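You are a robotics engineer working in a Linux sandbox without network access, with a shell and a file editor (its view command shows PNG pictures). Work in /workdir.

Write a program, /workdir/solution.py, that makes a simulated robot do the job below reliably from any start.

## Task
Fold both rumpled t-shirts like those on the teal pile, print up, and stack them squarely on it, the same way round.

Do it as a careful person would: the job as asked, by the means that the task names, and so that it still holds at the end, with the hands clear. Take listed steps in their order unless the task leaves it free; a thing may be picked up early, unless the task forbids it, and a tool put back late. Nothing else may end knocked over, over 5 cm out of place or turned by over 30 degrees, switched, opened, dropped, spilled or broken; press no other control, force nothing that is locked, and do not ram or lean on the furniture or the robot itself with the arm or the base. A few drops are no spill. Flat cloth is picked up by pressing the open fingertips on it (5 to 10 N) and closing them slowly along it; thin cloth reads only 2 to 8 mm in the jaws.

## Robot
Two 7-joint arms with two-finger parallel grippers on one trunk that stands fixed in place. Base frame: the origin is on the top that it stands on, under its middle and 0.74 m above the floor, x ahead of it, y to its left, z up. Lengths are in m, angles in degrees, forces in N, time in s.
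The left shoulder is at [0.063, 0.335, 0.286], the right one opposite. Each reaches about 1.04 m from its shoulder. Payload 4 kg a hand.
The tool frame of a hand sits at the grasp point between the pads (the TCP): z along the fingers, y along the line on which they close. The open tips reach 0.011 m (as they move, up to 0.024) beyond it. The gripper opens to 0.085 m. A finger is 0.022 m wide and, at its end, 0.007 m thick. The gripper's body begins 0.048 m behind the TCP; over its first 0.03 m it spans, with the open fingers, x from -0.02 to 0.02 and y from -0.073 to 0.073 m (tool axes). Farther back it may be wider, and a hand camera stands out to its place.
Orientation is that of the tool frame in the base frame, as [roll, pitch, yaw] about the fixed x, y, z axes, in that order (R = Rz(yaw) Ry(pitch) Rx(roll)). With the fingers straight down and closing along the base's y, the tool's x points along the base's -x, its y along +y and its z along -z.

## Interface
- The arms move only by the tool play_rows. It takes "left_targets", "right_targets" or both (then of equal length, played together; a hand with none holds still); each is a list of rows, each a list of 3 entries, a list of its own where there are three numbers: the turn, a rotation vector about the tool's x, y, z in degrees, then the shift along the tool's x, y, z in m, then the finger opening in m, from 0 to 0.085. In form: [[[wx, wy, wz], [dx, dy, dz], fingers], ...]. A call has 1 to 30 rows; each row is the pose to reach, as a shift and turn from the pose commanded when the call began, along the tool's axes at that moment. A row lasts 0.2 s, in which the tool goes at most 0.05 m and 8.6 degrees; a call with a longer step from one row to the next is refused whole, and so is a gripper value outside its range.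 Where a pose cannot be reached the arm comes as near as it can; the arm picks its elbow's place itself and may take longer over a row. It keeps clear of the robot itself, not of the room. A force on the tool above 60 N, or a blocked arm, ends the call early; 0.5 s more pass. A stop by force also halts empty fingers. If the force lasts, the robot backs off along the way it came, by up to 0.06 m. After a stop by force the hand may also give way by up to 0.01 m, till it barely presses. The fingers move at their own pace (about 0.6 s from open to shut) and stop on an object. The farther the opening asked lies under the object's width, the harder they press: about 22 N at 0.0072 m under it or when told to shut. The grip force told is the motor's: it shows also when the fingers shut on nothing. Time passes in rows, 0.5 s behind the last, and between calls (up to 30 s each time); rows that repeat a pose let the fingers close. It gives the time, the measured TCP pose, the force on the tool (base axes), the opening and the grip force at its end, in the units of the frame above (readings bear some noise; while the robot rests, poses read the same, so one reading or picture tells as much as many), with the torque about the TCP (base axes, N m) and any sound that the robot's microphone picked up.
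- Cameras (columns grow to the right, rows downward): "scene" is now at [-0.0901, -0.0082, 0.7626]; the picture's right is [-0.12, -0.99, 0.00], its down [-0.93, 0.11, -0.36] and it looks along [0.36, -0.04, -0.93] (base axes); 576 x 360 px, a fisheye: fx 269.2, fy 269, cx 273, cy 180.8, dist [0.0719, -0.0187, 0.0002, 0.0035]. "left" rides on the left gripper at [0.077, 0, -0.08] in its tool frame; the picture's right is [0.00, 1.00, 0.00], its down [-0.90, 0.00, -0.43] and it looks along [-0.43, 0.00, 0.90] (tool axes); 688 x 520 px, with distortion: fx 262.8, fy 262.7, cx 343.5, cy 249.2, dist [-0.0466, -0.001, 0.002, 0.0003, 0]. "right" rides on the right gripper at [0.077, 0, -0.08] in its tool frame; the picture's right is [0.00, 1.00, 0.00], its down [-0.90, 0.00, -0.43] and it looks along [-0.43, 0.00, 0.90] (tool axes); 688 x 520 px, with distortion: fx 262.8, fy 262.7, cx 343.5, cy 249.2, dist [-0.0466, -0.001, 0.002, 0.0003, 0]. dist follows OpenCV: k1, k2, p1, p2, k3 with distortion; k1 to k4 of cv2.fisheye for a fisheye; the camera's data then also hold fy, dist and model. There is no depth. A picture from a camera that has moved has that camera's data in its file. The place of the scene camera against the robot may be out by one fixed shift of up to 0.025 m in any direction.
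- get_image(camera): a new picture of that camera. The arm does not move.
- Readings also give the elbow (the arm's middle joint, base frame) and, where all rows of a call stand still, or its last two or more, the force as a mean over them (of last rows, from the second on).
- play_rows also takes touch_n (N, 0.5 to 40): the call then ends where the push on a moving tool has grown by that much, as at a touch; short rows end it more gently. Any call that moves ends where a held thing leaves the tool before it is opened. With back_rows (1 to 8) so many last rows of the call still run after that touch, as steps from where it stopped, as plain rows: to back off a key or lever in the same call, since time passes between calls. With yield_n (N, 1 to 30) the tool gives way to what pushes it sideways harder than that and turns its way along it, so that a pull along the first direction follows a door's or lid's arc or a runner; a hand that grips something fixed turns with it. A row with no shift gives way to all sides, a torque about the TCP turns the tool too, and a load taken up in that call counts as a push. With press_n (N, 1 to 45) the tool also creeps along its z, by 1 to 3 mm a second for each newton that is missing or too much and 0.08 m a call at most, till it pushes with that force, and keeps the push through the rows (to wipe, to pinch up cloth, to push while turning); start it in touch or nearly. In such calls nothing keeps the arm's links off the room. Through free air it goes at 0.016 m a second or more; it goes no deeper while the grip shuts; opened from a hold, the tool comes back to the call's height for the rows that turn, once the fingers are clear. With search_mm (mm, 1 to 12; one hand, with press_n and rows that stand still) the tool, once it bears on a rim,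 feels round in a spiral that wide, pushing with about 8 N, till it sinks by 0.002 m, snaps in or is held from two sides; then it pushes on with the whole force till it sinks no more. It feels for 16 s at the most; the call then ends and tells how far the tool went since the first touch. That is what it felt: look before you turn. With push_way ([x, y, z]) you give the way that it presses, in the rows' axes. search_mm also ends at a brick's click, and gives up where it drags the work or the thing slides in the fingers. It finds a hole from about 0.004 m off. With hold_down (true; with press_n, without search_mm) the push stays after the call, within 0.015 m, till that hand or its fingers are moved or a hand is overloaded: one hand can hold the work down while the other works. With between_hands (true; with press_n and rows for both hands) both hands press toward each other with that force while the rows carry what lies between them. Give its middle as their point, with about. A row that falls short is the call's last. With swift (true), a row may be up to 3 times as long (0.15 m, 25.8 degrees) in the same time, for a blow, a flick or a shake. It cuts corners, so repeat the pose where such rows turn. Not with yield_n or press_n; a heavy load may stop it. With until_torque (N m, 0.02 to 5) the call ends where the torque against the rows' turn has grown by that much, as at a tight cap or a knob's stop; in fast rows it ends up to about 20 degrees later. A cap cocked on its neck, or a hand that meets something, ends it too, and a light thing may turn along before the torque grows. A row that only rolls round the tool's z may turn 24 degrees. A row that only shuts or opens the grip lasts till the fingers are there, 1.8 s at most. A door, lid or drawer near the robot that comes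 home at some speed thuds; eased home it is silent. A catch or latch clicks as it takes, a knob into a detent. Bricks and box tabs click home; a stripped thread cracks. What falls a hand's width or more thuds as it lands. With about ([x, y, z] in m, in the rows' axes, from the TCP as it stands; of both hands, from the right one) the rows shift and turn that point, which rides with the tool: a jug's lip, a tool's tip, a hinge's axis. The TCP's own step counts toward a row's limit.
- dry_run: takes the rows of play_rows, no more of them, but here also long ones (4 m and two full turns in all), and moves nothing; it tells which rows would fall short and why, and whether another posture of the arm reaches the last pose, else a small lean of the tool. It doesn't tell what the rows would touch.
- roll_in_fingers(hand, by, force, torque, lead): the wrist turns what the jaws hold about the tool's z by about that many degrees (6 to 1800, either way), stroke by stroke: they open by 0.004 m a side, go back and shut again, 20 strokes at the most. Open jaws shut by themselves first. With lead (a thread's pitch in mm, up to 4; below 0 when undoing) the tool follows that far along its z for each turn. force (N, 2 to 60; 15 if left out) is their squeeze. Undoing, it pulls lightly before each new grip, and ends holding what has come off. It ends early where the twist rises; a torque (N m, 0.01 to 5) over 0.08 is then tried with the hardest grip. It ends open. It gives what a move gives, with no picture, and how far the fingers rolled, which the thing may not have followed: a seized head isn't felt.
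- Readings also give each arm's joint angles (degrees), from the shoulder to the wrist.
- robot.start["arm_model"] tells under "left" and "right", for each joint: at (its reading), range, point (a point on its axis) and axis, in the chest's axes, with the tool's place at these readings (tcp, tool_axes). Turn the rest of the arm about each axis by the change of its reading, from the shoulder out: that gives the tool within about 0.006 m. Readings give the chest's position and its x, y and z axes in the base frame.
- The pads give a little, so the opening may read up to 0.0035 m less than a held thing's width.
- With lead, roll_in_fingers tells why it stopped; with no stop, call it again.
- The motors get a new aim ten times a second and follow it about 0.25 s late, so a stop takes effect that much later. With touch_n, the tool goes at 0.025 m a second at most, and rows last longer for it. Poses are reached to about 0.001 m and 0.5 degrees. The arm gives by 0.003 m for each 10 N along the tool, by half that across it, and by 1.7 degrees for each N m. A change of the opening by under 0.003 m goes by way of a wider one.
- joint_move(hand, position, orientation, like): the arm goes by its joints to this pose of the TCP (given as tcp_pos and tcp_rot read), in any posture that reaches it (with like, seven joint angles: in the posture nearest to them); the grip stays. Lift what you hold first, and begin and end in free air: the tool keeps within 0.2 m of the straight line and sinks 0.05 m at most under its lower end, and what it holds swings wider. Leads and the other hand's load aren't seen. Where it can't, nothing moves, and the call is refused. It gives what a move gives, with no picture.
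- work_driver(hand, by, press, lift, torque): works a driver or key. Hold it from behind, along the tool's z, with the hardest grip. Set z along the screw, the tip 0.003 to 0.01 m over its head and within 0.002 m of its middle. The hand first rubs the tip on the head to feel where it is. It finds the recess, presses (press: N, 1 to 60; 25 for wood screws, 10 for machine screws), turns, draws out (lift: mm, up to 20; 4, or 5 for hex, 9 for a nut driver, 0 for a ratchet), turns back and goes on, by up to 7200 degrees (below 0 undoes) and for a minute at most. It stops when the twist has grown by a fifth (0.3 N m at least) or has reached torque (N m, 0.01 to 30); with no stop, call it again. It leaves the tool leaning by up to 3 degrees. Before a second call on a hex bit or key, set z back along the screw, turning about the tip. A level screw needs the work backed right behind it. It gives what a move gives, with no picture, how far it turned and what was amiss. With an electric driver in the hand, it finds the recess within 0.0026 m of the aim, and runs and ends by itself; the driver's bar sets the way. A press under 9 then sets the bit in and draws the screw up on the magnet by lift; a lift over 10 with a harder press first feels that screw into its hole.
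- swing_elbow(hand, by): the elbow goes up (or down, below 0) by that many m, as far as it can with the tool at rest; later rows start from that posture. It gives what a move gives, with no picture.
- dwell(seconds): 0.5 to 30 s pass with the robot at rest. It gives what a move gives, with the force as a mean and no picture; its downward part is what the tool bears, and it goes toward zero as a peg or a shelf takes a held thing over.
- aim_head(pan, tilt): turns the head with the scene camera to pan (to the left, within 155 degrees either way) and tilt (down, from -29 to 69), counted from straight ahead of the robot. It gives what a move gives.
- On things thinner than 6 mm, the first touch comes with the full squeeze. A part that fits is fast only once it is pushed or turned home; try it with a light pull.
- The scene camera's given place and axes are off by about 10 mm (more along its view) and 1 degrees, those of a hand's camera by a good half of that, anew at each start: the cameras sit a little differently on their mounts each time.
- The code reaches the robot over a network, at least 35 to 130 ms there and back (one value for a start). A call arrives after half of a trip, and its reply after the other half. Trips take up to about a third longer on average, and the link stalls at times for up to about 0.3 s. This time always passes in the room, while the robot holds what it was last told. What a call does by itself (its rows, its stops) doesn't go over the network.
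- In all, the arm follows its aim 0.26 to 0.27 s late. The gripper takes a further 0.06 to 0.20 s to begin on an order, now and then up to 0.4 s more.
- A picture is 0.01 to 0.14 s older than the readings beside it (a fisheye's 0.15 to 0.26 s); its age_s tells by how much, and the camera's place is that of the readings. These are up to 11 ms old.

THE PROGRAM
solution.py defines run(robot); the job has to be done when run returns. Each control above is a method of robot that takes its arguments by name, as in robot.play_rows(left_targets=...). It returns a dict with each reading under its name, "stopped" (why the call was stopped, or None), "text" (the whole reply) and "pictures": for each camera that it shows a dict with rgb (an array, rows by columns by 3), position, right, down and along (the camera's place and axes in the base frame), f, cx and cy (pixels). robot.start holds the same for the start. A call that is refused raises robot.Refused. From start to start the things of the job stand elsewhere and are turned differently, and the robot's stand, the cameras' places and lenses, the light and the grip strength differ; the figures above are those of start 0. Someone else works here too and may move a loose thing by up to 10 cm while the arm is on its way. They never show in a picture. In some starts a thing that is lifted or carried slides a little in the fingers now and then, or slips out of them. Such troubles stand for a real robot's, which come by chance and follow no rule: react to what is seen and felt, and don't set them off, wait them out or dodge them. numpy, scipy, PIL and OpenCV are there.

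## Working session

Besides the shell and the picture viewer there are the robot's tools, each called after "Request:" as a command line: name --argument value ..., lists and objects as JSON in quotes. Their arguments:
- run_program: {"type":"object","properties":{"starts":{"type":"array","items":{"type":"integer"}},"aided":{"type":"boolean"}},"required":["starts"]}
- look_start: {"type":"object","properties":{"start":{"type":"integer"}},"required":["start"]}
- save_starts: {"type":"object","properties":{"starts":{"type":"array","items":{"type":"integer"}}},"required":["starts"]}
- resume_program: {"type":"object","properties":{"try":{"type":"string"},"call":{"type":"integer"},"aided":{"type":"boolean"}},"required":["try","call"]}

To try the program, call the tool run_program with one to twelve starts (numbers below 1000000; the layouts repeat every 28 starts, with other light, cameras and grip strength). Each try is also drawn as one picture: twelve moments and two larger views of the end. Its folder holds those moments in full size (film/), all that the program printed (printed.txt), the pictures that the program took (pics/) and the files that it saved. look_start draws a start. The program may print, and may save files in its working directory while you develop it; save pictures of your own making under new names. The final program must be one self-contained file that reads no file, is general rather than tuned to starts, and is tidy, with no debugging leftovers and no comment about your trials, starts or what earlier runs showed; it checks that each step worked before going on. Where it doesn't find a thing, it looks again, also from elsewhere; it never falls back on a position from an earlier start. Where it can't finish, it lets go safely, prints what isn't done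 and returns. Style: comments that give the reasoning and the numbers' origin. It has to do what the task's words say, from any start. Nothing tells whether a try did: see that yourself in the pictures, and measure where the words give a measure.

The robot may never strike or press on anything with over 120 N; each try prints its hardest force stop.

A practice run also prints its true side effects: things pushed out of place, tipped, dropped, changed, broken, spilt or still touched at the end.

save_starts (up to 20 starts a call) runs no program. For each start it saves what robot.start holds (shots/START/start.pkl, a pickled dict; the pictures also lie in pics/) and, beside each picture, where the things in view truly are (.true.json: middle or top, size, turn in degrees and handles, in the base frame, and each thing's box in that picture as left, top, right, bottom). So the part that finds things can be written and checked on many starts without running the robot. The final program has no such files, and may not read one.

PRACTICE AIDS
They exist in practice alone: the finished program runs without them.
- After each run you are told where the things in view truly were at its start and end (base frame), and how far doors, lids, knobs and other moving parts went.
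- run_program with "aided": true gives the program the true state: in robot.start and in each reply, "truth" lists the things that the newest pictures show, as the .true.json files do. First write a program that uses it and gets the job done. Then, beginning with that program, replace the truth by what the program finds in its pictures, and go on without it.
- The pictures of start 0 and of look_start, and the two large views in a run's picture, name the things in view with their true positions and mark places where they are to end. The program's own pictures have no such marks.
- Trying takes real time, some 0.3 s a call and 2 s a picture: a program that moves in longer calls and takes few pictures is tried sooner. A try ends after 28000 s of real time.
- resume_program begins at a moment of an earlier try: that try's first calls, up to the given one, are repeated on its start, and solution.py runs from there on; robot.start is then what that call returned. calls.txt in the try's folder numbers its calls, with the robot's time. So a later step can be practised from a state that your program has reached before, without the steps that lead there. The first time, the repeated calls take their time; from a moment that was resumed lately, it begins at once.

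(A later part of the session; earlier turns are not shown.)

View /tmp/a.png

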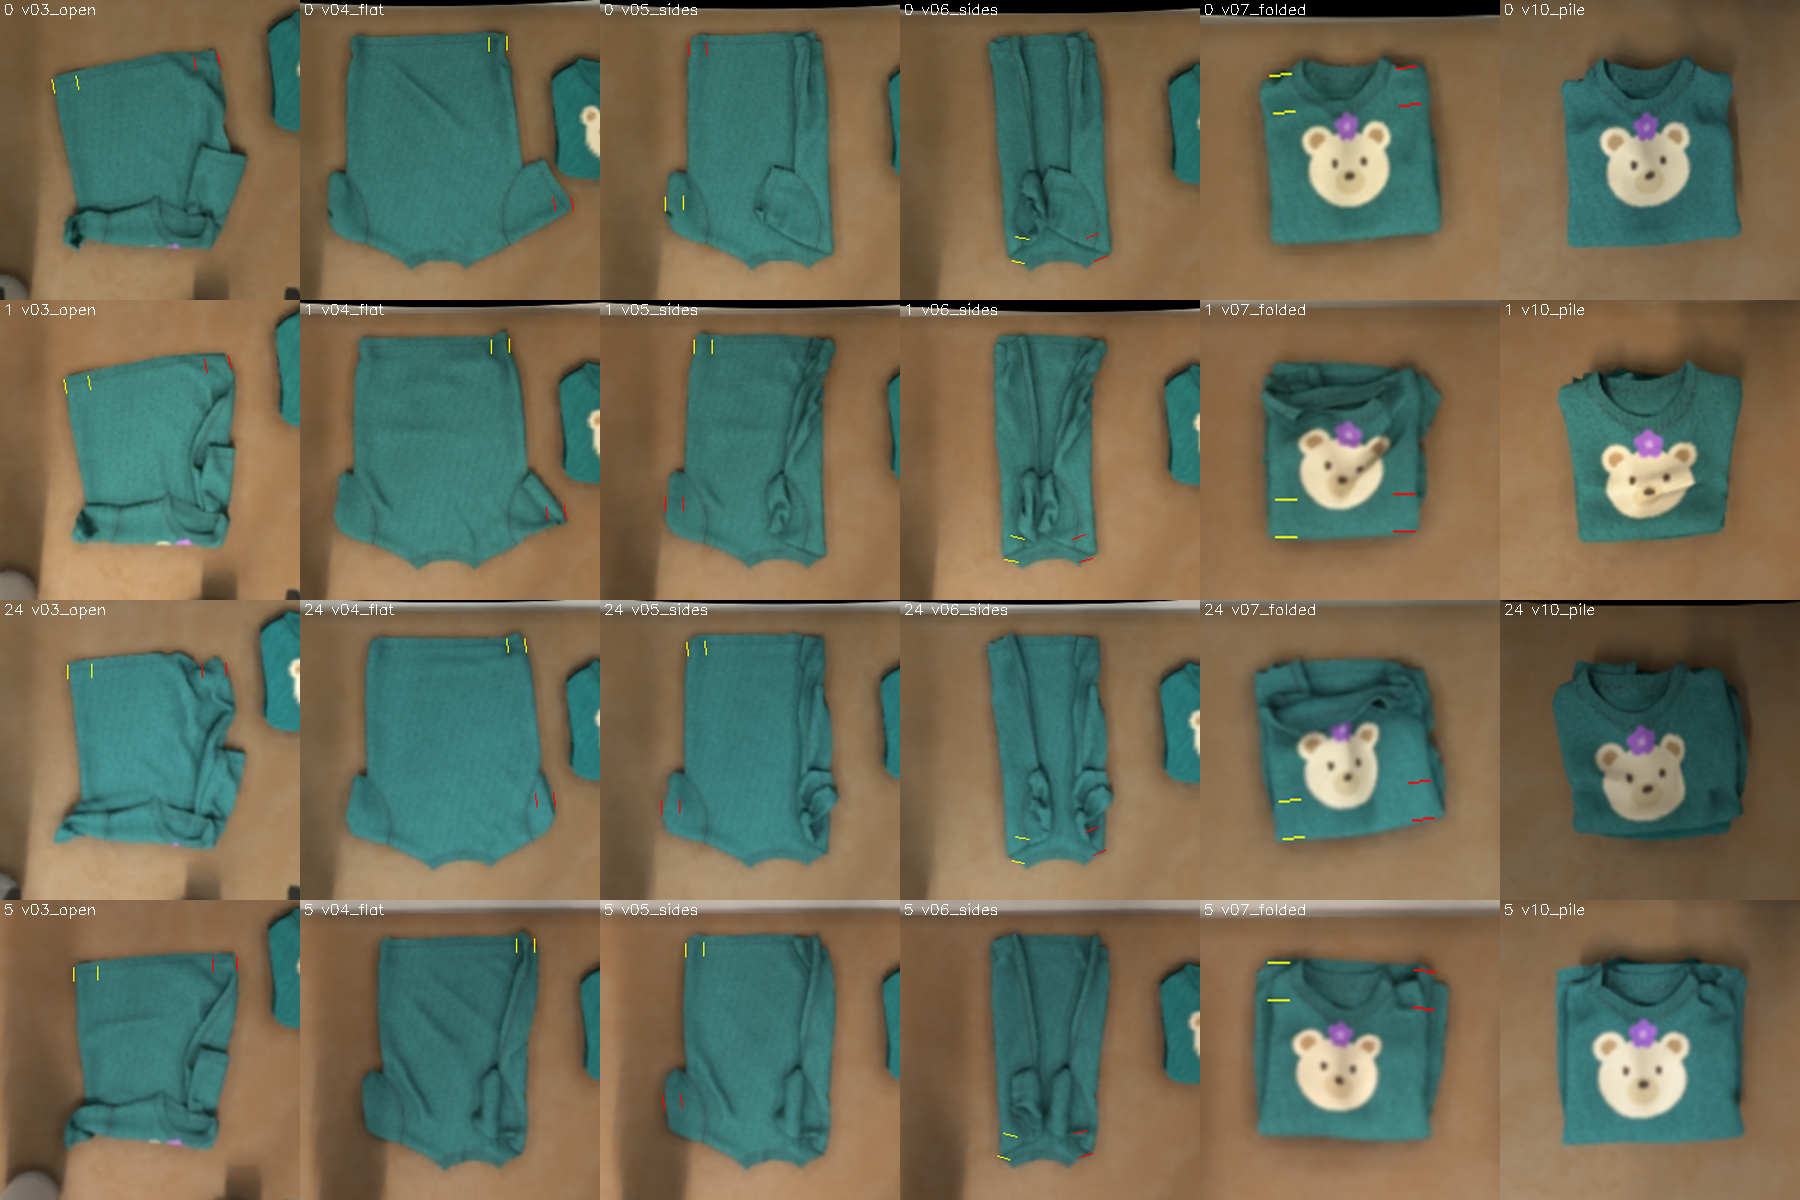

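View /tmp/b.png

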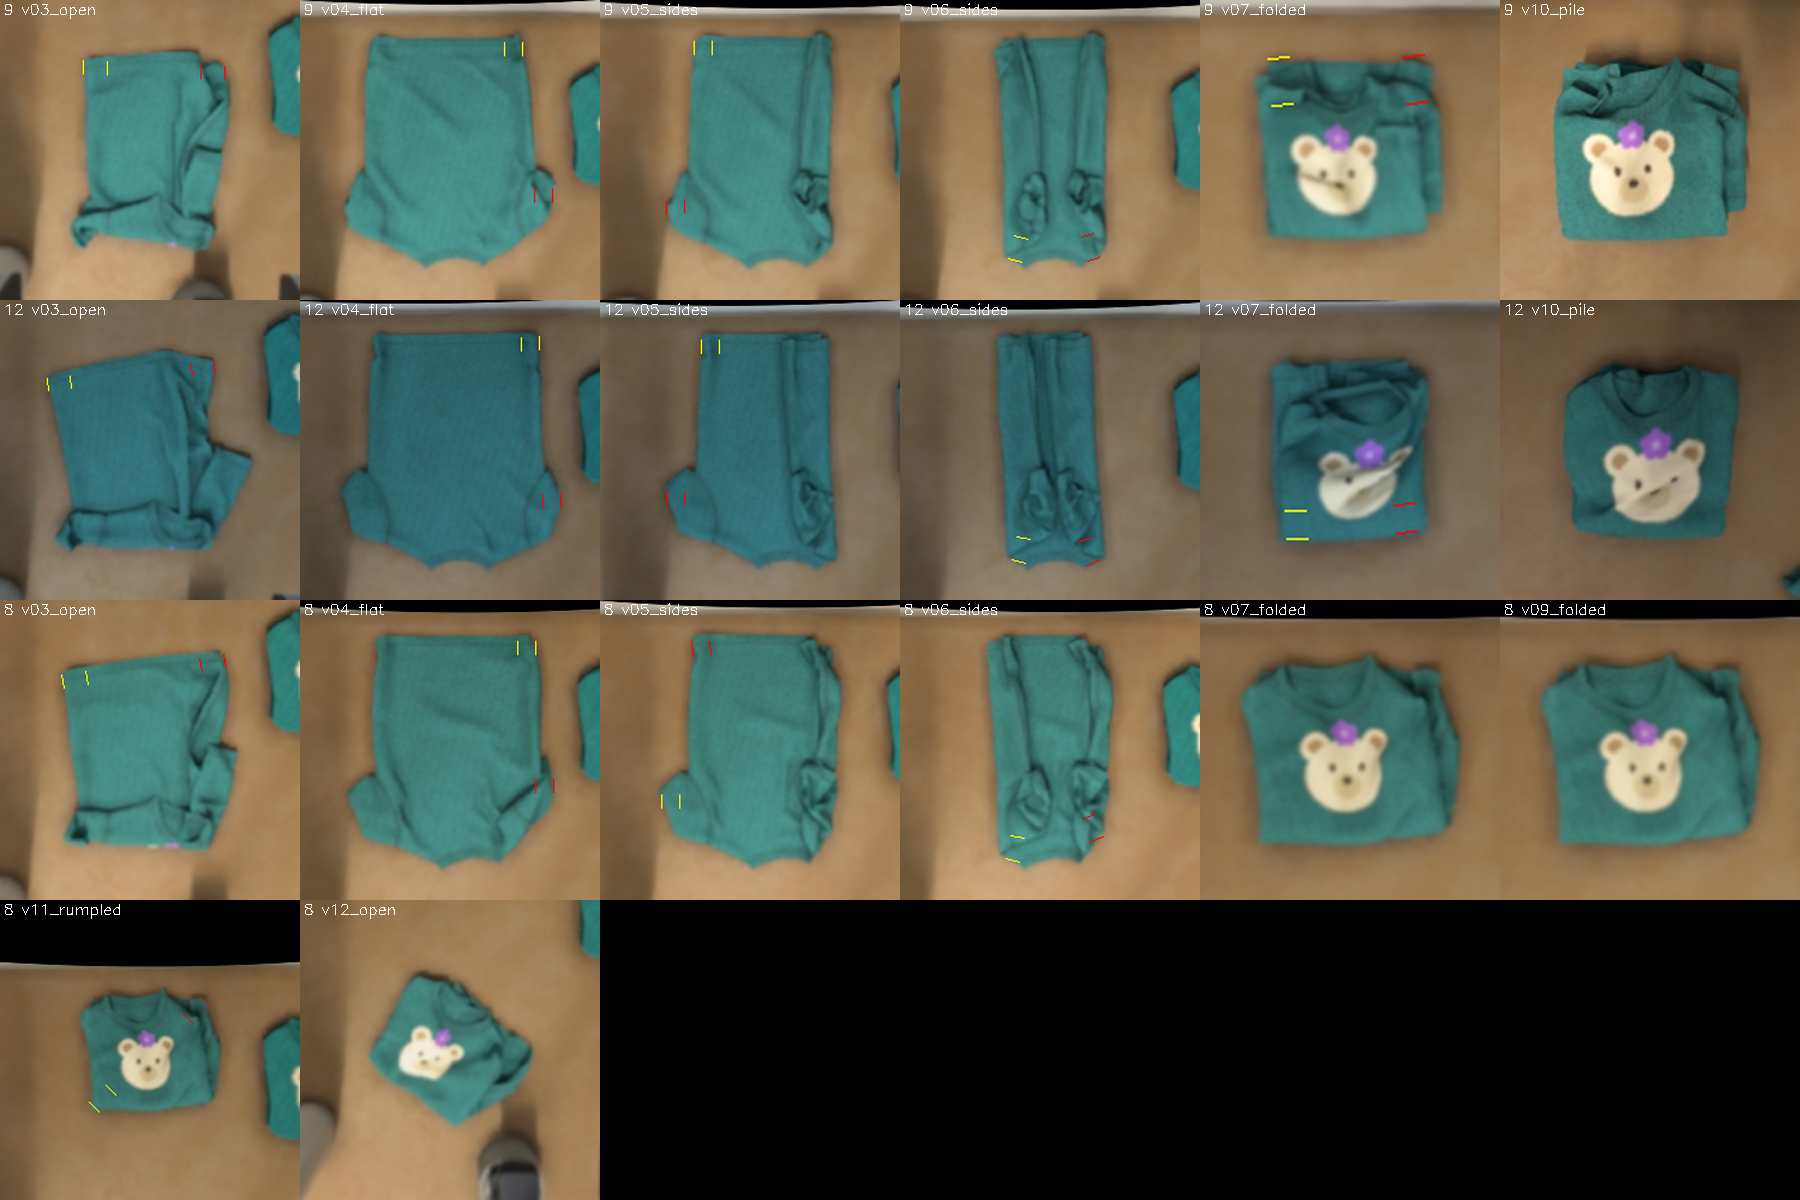

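View /tmp/c.png

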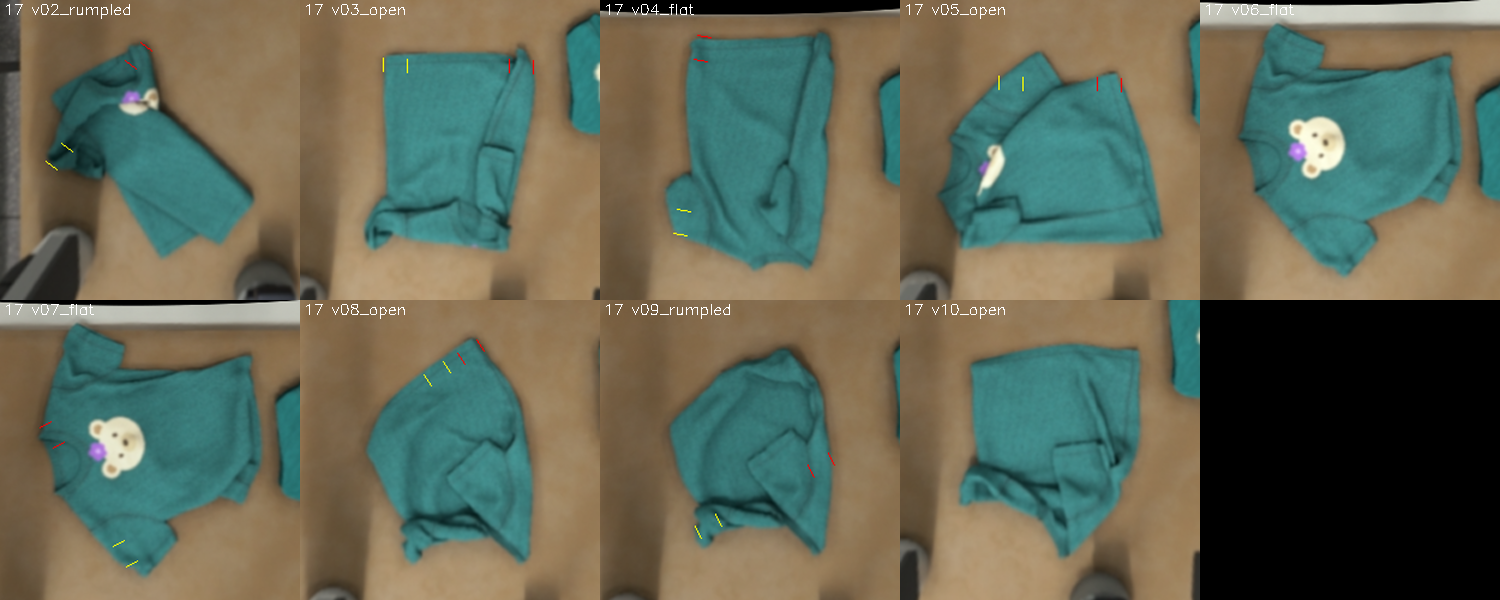

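```bash
cd /workdir && grep -B6 -A1 'fell short' runs/015_start17/log.txt | sed -E 's/F\[[^]]*\]//g; s/STATE.*//' | cut -c1-260 | tail -8; grep -h 'joint_move\|like=' runs/015_start*/log.txt | sed -E 's/F\[[^]]*\]//g' | cut -c1-400 | head -8; grep -A3 'STEP folded' runs/015_start8/log.txt | cut -c1-150; for s in 0 1 24 5 9 12; do grep -h 'PILE\|PINCH folded' runs/015_start$s/log.txt | sed -E 's/np.float64//g; s/([0-9]\.[0-9]{3})[0-9]+/\1/g' | cut -c1-150; done
```

```text
 #55 t=138.8 real=1283  |l4 [0.565 0.233 0.083]  w=35.3 g=0 j[12 35 -1 107 9 24 -21] |r4 [0.565 -0.061 0.085]  w=35.2 g=0 j[48 43 25 94 -16 34 -18]
 #56 t=142.0 real=1286  |l12 [0.336 0.085 0.444]  w=85.3 g=0 j[32 6 -14 76 5 95 -46] |r12 [0.389 -0.201 0.295]  w=85.3 g=0 j[49 4 28 106 0 66 -21]
 #58 t=143.3 real=1291  |l1 [0.374 0.095 0.445]  w=85.3 g=0 j[30 9 -12 72 5 95 -41] |r1 [0.39 -0.2 0.295]  w=85.3 g=0 j[49 4 28 106 0 66 -21]
STEP flat v06_flat.png call=59 t=143.3 area=0.097 print=0.0067 
 #60 t=150.1 real=1300  |l14 [0.259 0.135 0.154]  w=40.1 g=0 j[28 11 -18 128 5 41 7] |r14 [0.451 0.255 0.142]  w=40.5 g=0 j[54 62 8 35 -17 81 -106]
     !! left hand out of reach, approached as far as the arm can: row 12 (row 12: the arm would meet the other arm; short by 0.01 m and 2.0 degrees)
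PRINT Setback: an arm fell short of its goal.
 #61 t=154.2 real=1305  |l13 [0.334 0.085 0.443]  w=85.2 g=0 j[29 6 -18 76 5 95 -46] |r13 [0.393 -0.2 0.295]  w=85.2 g=0 j[28 5 5 104 2 67 -23]
 #2 t=4.3 real=5 hand=right position=[0.36, -0.3487, 0.2619] orientation=[-179.9, 0.2, -180.0] like=[-2.8912695962205457, 1.8697418635139313, 0.0, 113.53232292256435, 0.0, 64.59793521392172, -177.10873040377945] |l0 [0.361 0.1 0.32]  w=85.2 g=0 j[19 11 -22 92 4 77 138] |r0 [0.36 -0.349 0.262]  w=85.5 g=0 j[32 2 38 114 -1 65 -174]
 #16 t=32.0 real=67 hand=right position=[0.3877, -0.1948, 0.2945] orientation=[-180.0, -5.0, 0.0] like=[24.96246776872448, 4.46760473024203, 0.0, 104.67978075580672, 0.0, 70.85261451395125, -24.96246776872448] |l0 [0.33 0.09 0.444]  w=85.2 g=0 j[28 5 -19 76 6 95 -46] |r0 [0.388 -0.195 0.294]  w=85.5 g=0 j[22 5 -2 104 2 66 -25]
 #2 t=4.4 real=5 hand=right position=[0.3587, -0.3498, 0.2634] orientation=[-179.9, 0.2, -179.9] like=[-2.891269596220567, 1.828464761441351, 0.0, 113.44434602145363, 0.0, 64.72718921710502, -177.10873040377945] |l0 [0.36 0.099 0.273]  w=85.3 g=0 j[16 14 -26 99 6 69 136] |r0 [0.358 -0.35 0.264]  w=85.5 g=0 j[27 1 32 114 -1 65 -175]
 #17 t=31.9 real=65 hand=right position=[0.3864, -0.1968, 0.2933] orientation=[179.9, -5.2, 0.1] like=[24.703293635026252, 4.416347965684092, 0.0, 104.7366718950107, 0.0, 70.8469801393052, -24.703293635026256] |l0 [0.331 0.087 0.444]  w=85.3 g=0 j[26 6 -21 76 6 95 -47] |r0 [0.386 -0.197 0.293]  w=85.5 g=0 j[22 4 -2 105 2 66 -25]
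 #62 t=129.3 real=1177 hand=left position=[0.33, 0.0848, 0.4446] orientation=[-179.8, -5.4, 0.0] like=[45.850861148099405, 4.825452156474996, 0.0, 76.52524728650349, 0.0, 98.64930055702152, -45.8508611480994] |l0 [0.33 0.084 0.445]  w=85.1 g=0 j[44 5 -1 76 4 95 -45] |r0 [0.389 -0.197 0.292]  w=85.1 g=0 j[29 5 6 104 1 67 -23]
 #2 t=10.2 real=12 hand=right position=[0.3603, -0.3511, 0.3347] orientation=[180.0, 0.0, -180.0] like=[-2.891269596220567, -1.39730791835514, 0.0, 102.94447458945196, 0.0, 78.45283332890318, -177.10873040377945] |l0 [0.36 0.099 0.301]  w=85.2 g=0 j[19 12 -23 95 5 74 137] |r0 [0.361 -0.351 0.334]  w=85.3 g=0 j[-7 -1 -3 102 0 79 -175]
 #2 t=4.4 real=6 hand=right position=[0.3594, -0.3493, 0.2701] orientation=[-179.9, 0.3, -179.9] like=[-2.896945948170248, 1.309543661132354, 0.0, 112.54576830306905, 0.0, 66.1446880357986, -177.10305405182976] |l0 [0.36 0.1 0.337]  w=85.2 g=0 j[18 11 -23 90 4 80 138] |r0 [0.36 -0.349 0.27]  w=85.4 g=0 j[49 1 54 113 0 66 -174]
 #16 t=33.9 real=68 hand=right position=[0.3869, -0.1992, 0.2941] orientation=[180.0, -5.3, 0.3] like=[24.408375954823782, 4.415879149241448, 0.0, 104.73719194729905, 0.0, 70.8469289034595, -24.408375954823782] |l0 [0.336 0.086 0.443]  w=85.2 g=0 j[26 6 -22 76 6 95 -46] |r0 [0.387 -0.2 0.295]  w=85.4 g=0 j[30 4 7 106 2 66 -23]
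STEP folded v07_folded.png call=60 t=130.4 area=0.039 print=0.0061 STATE=[[[0.00257, -0.00064, 0.00745, -0.00886, -0.00103, 0.00288], [0.00463, 0.0052
FIT [0.49, 0.07, 5.404, 0.189, 0.21] mean [-2, 0, 1, 1] abs [4, 2, 2, 4]
FIT [0.442, -0.195, 0.937, 0.183, 0.166] mean [0, 0, 1, 0] abs [3, 2, 2, 2]
FIT [0.485, 0.058, 0.148, 0.174, 0.212] mean [-1, -1, 2, -3] abs [2, 2, 3, 5]
--
STEP folded v09_folded.png call=62 t=130.4 area=0.039 print=0.0061 STATE=[[[0.00257, -0.00064, 0.00745, -0.00886, -0.00103, 0.00288], [0.00463, 0.0052
FIT [0.49, 0.07, 5.597, 0.189, 0.21] mean [-2, 0, 1, 1] abs [5, 2, 2, 4]
FIT [0.442, -0.196, 1.161, 0.183, 0.166] mean [0, 0, 0, 0] abs [3, 2, 2, 2]
FIT [0.486, 0.059, 1.435, 0.174, 0.211] mean [-1, 0, 1, -2] abs [3, 2, 3, 5]
PILE Frame(centre=array([ 0.440, -0.195]), heading=(0.875), length=(0.185), width=(0.168)) 0.001
PILE Frame(centre=array([ 0.440, -0.196]), heading=(0.509), length=(0.185), width=(0.168)) 0.001
PINCH folded [[0.55, 0.157, 275.263, -5.0, -4.0], [0.559, 0.023, 95.263, 5.0, 4.0]] w [7.4, 7.7]
PILE Frame(centre=array([ 0.437, -0.198]), heading=(3.108), length=(0.189), width=(0.176)) 0.001
PILE Frame(centre=array([ 0.441, -0.197]), heading=(0.471), length=(0.186), width=(0.168)) 0.002
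PILE Frame(centre=array([ 0.441, -0.197]), heading=(0.392), length=(0.186), width=(0.168)) 0.001
PINCH folded [[0.402, 0.147, 269.634, -5.0, 4.0], [0.408, 0.021, 89.634, 0.0, -4.0]] w [9.3, 8.8]
PILE Frame(centre=array([ 0.441, -0.196]), heading=(4.347), length=(0.178), width=(0.169)) 0.003
PILE Frame(centre=array([ 0.440, -0.199 ]), heading=(0.517), length=(0.187), width=(0.170)) 0.002
PILE Frame(centre=array([ 0.440, -0.199]), heading=(-0.389), length=(0.187), width=(0.170)) 0.001
PINCH folded [[0.399, 0.131, 276.803, 0.0, 4.0], [0.419, -0.007, 96.803, 0.0, -4.0]] w [8.7, 7.5]
PILE Frame(centre=array([ 0.444, -0.193]), heading=(4.352), length=(0.182), width=(0.192)) 0.003
PILE Frame(centre=array([ 0.439, -0.147]), heading=(0.961), length=(0.189), width=(0.171)) 0.001
PILE Frame(centre=array([ 0.439, -0.147 ]), heading=(0.889), length=(0.189), width=(0.171)) 0.002
PINCH folded [[0.556, 0.189, 267.78, 0.0, -4.0], [0.547, 0.034, 87.78, 0.0, 4.0]] w [6.4, 6.7]
PILE Frame(centre=array([ 0.434, -0.145]), heading=(0.003), length=(0.190), width=(0.195)) 0.001
PILE Frame(centre=array([ 0.391 , -0.200]), heading=(0.925), length=(0.187), width=(0.169)) 0.002
PILE Frame(centre=array([ 0.391, -0.199]), heading=(0.955), length=(0.186), width=(0.169)) 0.001
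PINCH folded [[0.504, 0.151, 92.606, 5.0, 4.0], [0.506, 0.007, 92.606, -5.0, 4.0]] w [7.8, 6.9]
PILE Frame(centre=array([ 0.389, -0.197]), heading=(1.528), length=(0.186), width=(0.201)) 0.001
PILE Frame(centre=array([ 0.441  , -0.196]), heading=(-0.031), length=(0.189), width=(0.171)) 0.002
PILE Frame(centre=array([ 0.441, -0.196]), heading=(0.474), length=(0.189), width=(0.171)) 0.001
PINCH folded [[0.403, 0.15, 271.636, -5.0, 4.0], [0.41, 0.034, 91.636, 0.0, -4.0]] w [6.2, 6.1]
PILE Frame(centre=array([ 0.441, -0.199]), heading=(-3.498), length=(0.178), width=(0.178)) 0.002
```

```bash
cd /workdir && wc -l src/*.py dev/*.py && cat src/a_arms.py
```

```text
   308 src/a_arms.py
   214 src/b_see.py
   559 src/c_job.py
  1081 src/main.py
   105 dev/base.py
    30 dev/calsim.py
    36 dev/cam.py
    32 dev/e1.py
     6 dev/exp.py
    82 dev/foot.py
    12 dev/kin.py
    26 dev/mktab.py
    89 dev/mock.py
    22 dev/multi.py
    15 dev/proj.py
    28 dev/replay.py
    36 dev/see.py
    26 dev/sheet.py
    13 dev/show.py
    15 dev/t1.py
    12 dev/t2.py
     8 dev/tab.py
  2755 total
"""Fold two rumpled t-shirts, print up, and stack them on the pile of folded ones.

Each shirt is hung from two hands to open it, laid face down beside the pile, folded in
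at both sides, folded collar to hem and carried onto the pile. Every step begins with a
new picture, which checks the step before it and decides what comes next.
Lengths are in m, angles in degrees, forces in N.
"""
import itertools
from dataclasses import dataclass

import cv2
import numpy as np
from scipy import ndimage as ndi
from scipy.optimize import least_squares
from scipy.spatial.distance import cdist
from scipy.spatial.transform import Rotation


class Setback(Exception):
    """A step did not work out; the job goes on from a new look."""


class Stuck(Exception):
    """The job cannot be finished."""


def unit(angle):
    return np.array([np.cos(np.radians(angle)), np.sin(np.radians(angle))])


def bearing(vector):
    return np.degrees(np.arctan2(vector[..., 1], vector[..., 0]))


def wrap(angle):
    return (angle + 180) % 360 - 180


# ------------------------------------------------------------------------------ arms

HANDS = ("left", "right")
LEFT, RIGHT = 0, 1
SIDES = np.array([1, -1])

# A hand's pose is seven numbers: the point between the fingertips, three angles and the
# opening. At yaw 180 the camera is on the far side and the fingers close along y. Lean
# turns the hand about the closing line, which keeps both tips level; roll lowers one.
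X, Y, Z, YAW, LEAN, ROLL, GAP = range(7)
FINGERS_DOWN = np.diag([-1.0, 1.0, -1.0])
TIP = 0.024                     # fingertips beyond the TCP (data sheet)
WRIST, FOREARM, UPPER_ARM = 0.31, 0.314, 0.421      # from the arm model's joint points
SHOULDERS = np.array([[0.063, 0.335, 0.286], [0.063, -0.335, 0.286]])
POSTS = np.array([[0, 0], [0.06, 0.33], [0.06, -0.33]])     # head pole and arm bases
POST_RADIUS, POST_TOPS = 0.055, np.array([0.85, 0.34, 0.34])

# Balls (x, y, z, radius in the tool frame) that cover the fingers, their linkages, the
# camera, the wrist's own camera housing and the body up to the wrist joint.
HAND_BALLS = np.array([
    [0, 0.03, -0.01, 0.016], [0, -0.03, -0.01, 0.016],
    [0, 0.047, -0.065, 0.023], [0, -0.047, -0.065, 0.023],
    [0.068, 0, -0.09, 0.03], [0.045, 0.025, -0.19, 0.03], [0.045, -0.025, -0.19, 0.03],
    [0, 0, -0.105, 0.04], [0, 0, -0.15, 0.046], [0, 0, -0.2, 0.046],
    [0, 0, -0.255, 0.048], [0, 0, -0.31, 0.055]])
LINK_STATIONS = np.array([0.33, 0.67, 1.0])         # balls along forearm and upper arm
RADII = np.r_[HAND_BALLS[:, 3], [0.052] * 6]
CLEARANCE = 0.01                # kept between the two arms
LEANS = np.arange(-55.0, 56.0, 5.0)
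ROW_SHIFT, ROW_TURN = 0.042, 8.0        # a little under what one row may do
TRAVEL_HEIGHT = 0.12            # over the pile with both shirts on it


def tool_axes(poses):
    turn = Rotation.from_euler("ZYX", poses[..., YAW:GAP].reshape(-1, 3), degrees=True)
    return (turn.as_matrix() @ FINGERS_DOWN).reshape(*poses.shape[:-1], 3, 3)


def altered(poses, hands=(LEFT, RIGHT), **values):
    """A copy of both hands' poses with some entries (xy, z, yaw, ...) set anew."""
    columns = dict(xy=slice(X, Z), z=Z, yaw=YAW, lean=LEAN, roll=ROLL, gap=GAP)
    poses = poses.copy()
    for name, value in values.items():
        poses[list(hands), columns[name]] = value
    return poses


def subdivide(stations, shift=ROW_SHIFT):
    """Poses of both hands, a row apart, on straight lines through the stations."""
    path = [stations[0]]
    for start, end in zip(stations, stations[1:]):
        step = end - start
        rows = max(np.linalg.norm(step[:, :YAW], axis=1).max() / shift,
                   np.linalg.norm(step[:, YAW:GAP], axis=1).max() / ROW_TURN)
        rows = max(1, int(np.ceil(rows - 1e-6)))
        path += [start + step * row / rows for row in range(1, rows + 1)]


@dataclass
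class Room:
    """What the arms have to keep clear of; the robot only keeps clear of itself."""
    far_edge: float = 0.55      # the wall stands right behind it; cautious until seen
    pile: "Frame" = None
    pile_top: float = 0.0


def elbow_for(hand, wrist):
    """The elbow's place when it is as high as it can be."""
    span = np.linalg.norm(wrist - SHOULDERS[hand], axis=-1, keepdims=True)
    along = (wrist - SHOULDERS[hand]) / span
    up = np.array([0, 0, 1]) - along[..., 2:] * along
    up /= np.linalg.norm(up, axis=-1, keepdims=True)
    foot = np.minimum((UPPER_ARM**2 - FOREARM**2 + span**2) / (2 * span), UPPER_ARM)
    return SHOULDERS[hand] + foot * along + np.sqrt(UPPER_ARM**2 - foot**2) * up


def arm_balls(hand, poses, room):
    """The balls that cover an arm, and by how much (m) each pose breaks a limit."""
    axes = tool_axes(poses)
    tcp = poses[..., :YAW] - TIP * axes[..., 2]
    balls = tcp[..., None, :] + np.einsum("...ij,kj->...ki", axes, HAND_BALLS[:, :3])
    wrist, shoulder = tcp - WRIST * axes[..., 2], SHOULDERS[hand]
    span, elbow = np.linalg.norm(wrist - shoulder, axis=-1), elbow_for(hand, wrist)
    bend = np.degrees(np.arccos(np.clip(np.sum((wrist - elbow) * axes[..., 2], -1) / FOREARM, -1, 1)))
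    twist = np.abs(poses[..., YAW] - 180 - bearing(wrist - shoulder))

    # Joint 4 allows spans of 0.245 to 0.735, joint 6 a bend of 117, joint 7 a twist of
    # 175, of which the elbow's swing takes some. A degree is counted as 3 mm.
    excess = [0.258 - span, span - 0.715, 0.003 * (bend - 110), 0.003 * (twist - 150)]
    radii = HAND_BALLS[:, 3]
    excess.append((balls[..., 0] + radii - room.far_edge - 0.008).max(-1))
    to_posts = np.linalg.norm(balls[..., None, :2] - POSTS, axis=-1)
    into_posts = np.minimum(POST_RADIUS - to_posts, POST_TOPS - balls[..., 2:])
    excess.append((into_posts.max(-1) + radii + CLEARANCE).max(-1))
    floor = 0.015
    if room.pile is not None:
        over_pile = room.pile.outside(balls[..., 2:, :2]) < 0.7 * radii[2:]
        floor = np.where(over_pile, room.pile_top + 0.005, floor)
    excess.append((floor + radii[2:] - balls[..., 2:, 2]).max(-1))

    stations = LINK_STATIONS[:, None]
    forearm = wrist[..., None, :] + stations * (elbow - wrist)[..., None, :]
    upper_arm = elbow[..., None, :] + stations * (shoulder - elbow)[..., None, :]
    return np.concatenate([balls, forearm, upper_arm], -2), np.maximum(np.max(excess, 0), 0)


@dataclass
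class Plan:
    path: np.ndarray
    cost: float
    excess: float

    @property
    def fits(self):
        return self.excess < 0.005      # the limits above hold that much in reserve


def plan_leans(stations, room, keep_first=True, keep_last=False):
    """Choose both hands' lean along a path: in reach, clear, and as upright as may be.

    Dynamic programming over all pairs of leans, row by row.
    """
    path = subdivide(stations)
    rows, count = len(path), len(LEANS)
    poses = np.repeat(path[:, :, None], count, 2)
    poses[..., LEAN] = LEANS
    (left, left_excess), (right, right_excess) = (
        arm_balls(hand, poses[:, hand], room) for hand in (LEFT, RIGHT))
    gaps = np.empty((rows, count, count))
    for row in range(rows):
        apart = cdist(left[row].reshape(-1, 3), right[row].reshape(-1, 3))
        apart = apart.reshape(count, len(RADII), count, len(RADII))
        gaps[row] = ((apart - RADII[:, None, None]).min(1) - RADII).min(-1)
    excess = left_excess[:, :, None] + right_excess[:, None, :] + np.maximum(CLEARANCE - gaps, 0)
    # Leaning costs most down at the cloth, where the pads should meet it squarely.
    weight = np.where(path[..., Z] < 0.03, 1.0, 0.2)
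    tilt = weight[..., None] * (LEANS / 20) ** 2
    cost = (2000 * excess + 20 * np.maximum(0.025 - gaps, 0)
            + tilt[:, LEFT, :, None] + tilt[:, RIGHT, None, :])
    for row, keep in ((0, keep_first), (-1, keep_last)):
        if keep:
            index = tuple(np.abs(LEANS - path[row, :, LEAN, None]).argmin(1))
            cost[row] = np.inf
            cost[row][index] = 0
    change = np.abs(LEANS[:, None] - LEANS)
    change = np.where(change <= 15, 0.15 * (change / 5) ** 2, np.inf)
    for row in range(1, rows):
        best = (cost[row - 1][:, None, :] + change[:, :, None]).min(0)
        cost[row] += (best[:, :, None] + change).min(1)
    worst, step_cost = 0, 0
    for row in reversed(range(rows)):
        index = np.unravel_index((cost[row] + step_cost).argmin(), (count, count))
        step_cost = change[index[LEFT]][:, None] + change[index[RIGHT]]
        if row or not keep_first:
            path[row, :, LEAN] = LEANS[list(index)]
            worst = max(worst, excess[row][index])
    if keep_first:      # a path that begins outside a limit may work its way back in
        worst -= excess[0][index]
    return Plan(path, cost[-1].min(), worst)


class Arms:
    """Moves both hands along planned paths and knows what they were last told."""

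    def __init__(self, robot, room):
        self.robot, self.room, self.reply = robot, room, robot.start
        self.pose = np.zeros((2, 7))
        for hand, name in enumerate(HANDS):
            # Joint 7 tells on which side of its stop the hand is, and so which way is free.
            forearm = np.subtract(self.reply[name + "_tcp_pos"], self.reply[name + "_elbow"])
            yaw = 180 + bearing(forearm) - SIDES[hand] * self.reply[name + "_joint angles"][6]
            self.pose[hand] = self.measured(hand, yaw, min(self.width(hand), 0.085))

    def width(self, hand):
        return self.reply[HANDS[hand] + "_gripper_width"]

    def measured(self, hand, near_yaw, gap):
        """The pose that the hand is being sent to, as far as the readings tell."""
        name = HANDS[hand]
        axes = Rotation.from_euler("xyz", self.reply[name + "_tcp_rot"], degrees=True).as_matrix()
        yaw, lean, roll = Rotation.from_matrix(axes @ FINGERS_DOWN).as_euler("ZYX", degrees=True)
        give = np.array([0.00015, 0.00015, 0.0003]) * self.reply[name + "_wrist_force"]   # m per N
        tip = self.reply[name + "_tcp_pos"] + TIP * axes[:, 2] - give
        return np.array([*tip, near_yaw + wrap(yaw - near_yaw), lean, roll, gap])

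    def play(self, stations, hands=(LEFT, RIGHT), shift=ROW_SHIFT, **options):
        """Go straight through the stations, without planning."""
        path = subdivide([self.pose, *stations], shift)[1:]
        for first in range(0, len(path), 30):
            part, targets = path[first:first + 30], {}
            for hand in hands:
                start, axes = tool_axes(self.pose[hand]), tool_axes(part[:, hand])
                turns = Rotation.from_matrix(start.T @ axes).as_rotvec(degrees=True)
                shifts = (part[:, hand, :YAW] - TIP * axes[..., 2]
                          - self.pose[hand, :YAW] + TIP * start[:, 2]) @ start
                gaps = part[:, hand, GAP].clip(0, 0.085)
                targets[HANDS[hand] + "_targets"] = [
                    list(row) for row in zip(turns.tolist(), shifts.tolist(), gaps.tolist())]
            self.reply = self.robot.play_rows(**targets, **options)
            stopped, missed = self.reply["stopped"], 0
            for hand in hands:
                goal = part[-1, hand]
                now = self.measured(hand, part[:, hand, YAW].mean(), goal[GAP])
                miss = max(np.linalg.norm((now - goal)[:YAW]), 0.002 * np.abs(now - goal)[YAW:GAP].max())
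                self.pose[hand] = now if stopped or options or miss > 0.003 else goal
                missed = max(missed, miss)
            if stopped and "touch_n" in options and "left the tool" not in stopped:
                return
            if stopped:
                raise Setback(stopped)
            if missed > 0.025 and not options:
                raise Setback("an arm fell short of its goal")

    def follow(self, stations):
        """Go through the stations with whatever lean they need."""
        plan = plan_leans([self.pose, *stations], self.room)
        if not plan.fits:
            raise Setback("the path is out of reach")
        self.play(plan.path[1:])

    def way_to(self, goal):
        """A path for empty hands: both at once, else one by one, else by a detour."""
        first = altered(self.pose, z=np.maximum(self.pose[:, Z], TRAVEL_HEIGHT))
        last = altered(goal, z=np.maximum(goal[:, Z], TRAVEL_HEIGHT))
        apart = altered(last, xy=[[0.38, 0.25], [0.38, -0.25]], z=0.2, yaw=180, roll=0)
        ways = [[]]
        for lead, other in ((LEFT, RIGHT), (RIGHT, LEFT)):
            halfway, aside = first.copy(), apart.copy()
            halfway[lead], aside[lead] = last[lead], last[lead]
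            ways += [[halfway], [aside]]
        for way in ways + [[apart]]:
            stations = [self.pose, first, *way, last, goal]
            stations = [self.pose] + [now for before, now in zip(stations, stations[1:]) if (now != before).any()]
            plan = plan_leans(stations, self.room, keep_last=True)
            if plan.fits and np.isfinite(plan.cost):
                return [*plan.path[1:-1], goal]
        return None

    def travel(self, goal):
        """Take empty hands to the goal, unless they are there."""
        if np.abs(goal - self.pose)[:, :YAW].max() > 0.004 or np.abs(goal - self.pose)[:, YAW:GAP].max() > 2:
            path = self.way_to(goal)
            if path is None:
                raise Setback("there is no clear way for the hands")
            self.play(path)

    def square_up(self):
        """Bring each arm back into an upright plane, with the hand staying where it is.

        The elbow drifts sideways from move to move, until joint 1 runs into its stop.
        """
        for hand, name in enumerate(HANDS):
            joints = self.reply[name + "_joint angles"]
            if abs(joints[2]) < 30:
                continue
            wrist = self.pose[hand, :YAW] - (TIP + WRIST) * tool_axes(self.pose[hand])[:, 2]
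            reach = wrist - SHOULDERS[hand]
            elbow = elbow_for(hand, wrist)
            upper, fore = (np.degrees(np.arctan2(link[:2] @ unit(bearing(reach)), link[2]))
                           for link in (elbow - SHOULDERS[hand], wrist - elbow))
            like = [-SIDES[hand] * bearing(reach), upper, 0, fore - upper, 0, 180 - fore,
                    SIDES[hand] * (180 + bearing(reach) - self.pose[hand, YAW])]
            try:
                self.reply = self.robot.joint_move(hand=name, position=self.reply[name + "_tcp_pos"],
                                                   orientation=self.reply[name + "_tcp_rot"],
                                                   like=[float(angle) for angle in like])
            except self.robot.Refused:
                continue
            self.pose[hand] = self.measured(hand, self.pose[hand, YAW], self.pose[hand, GAP])
```

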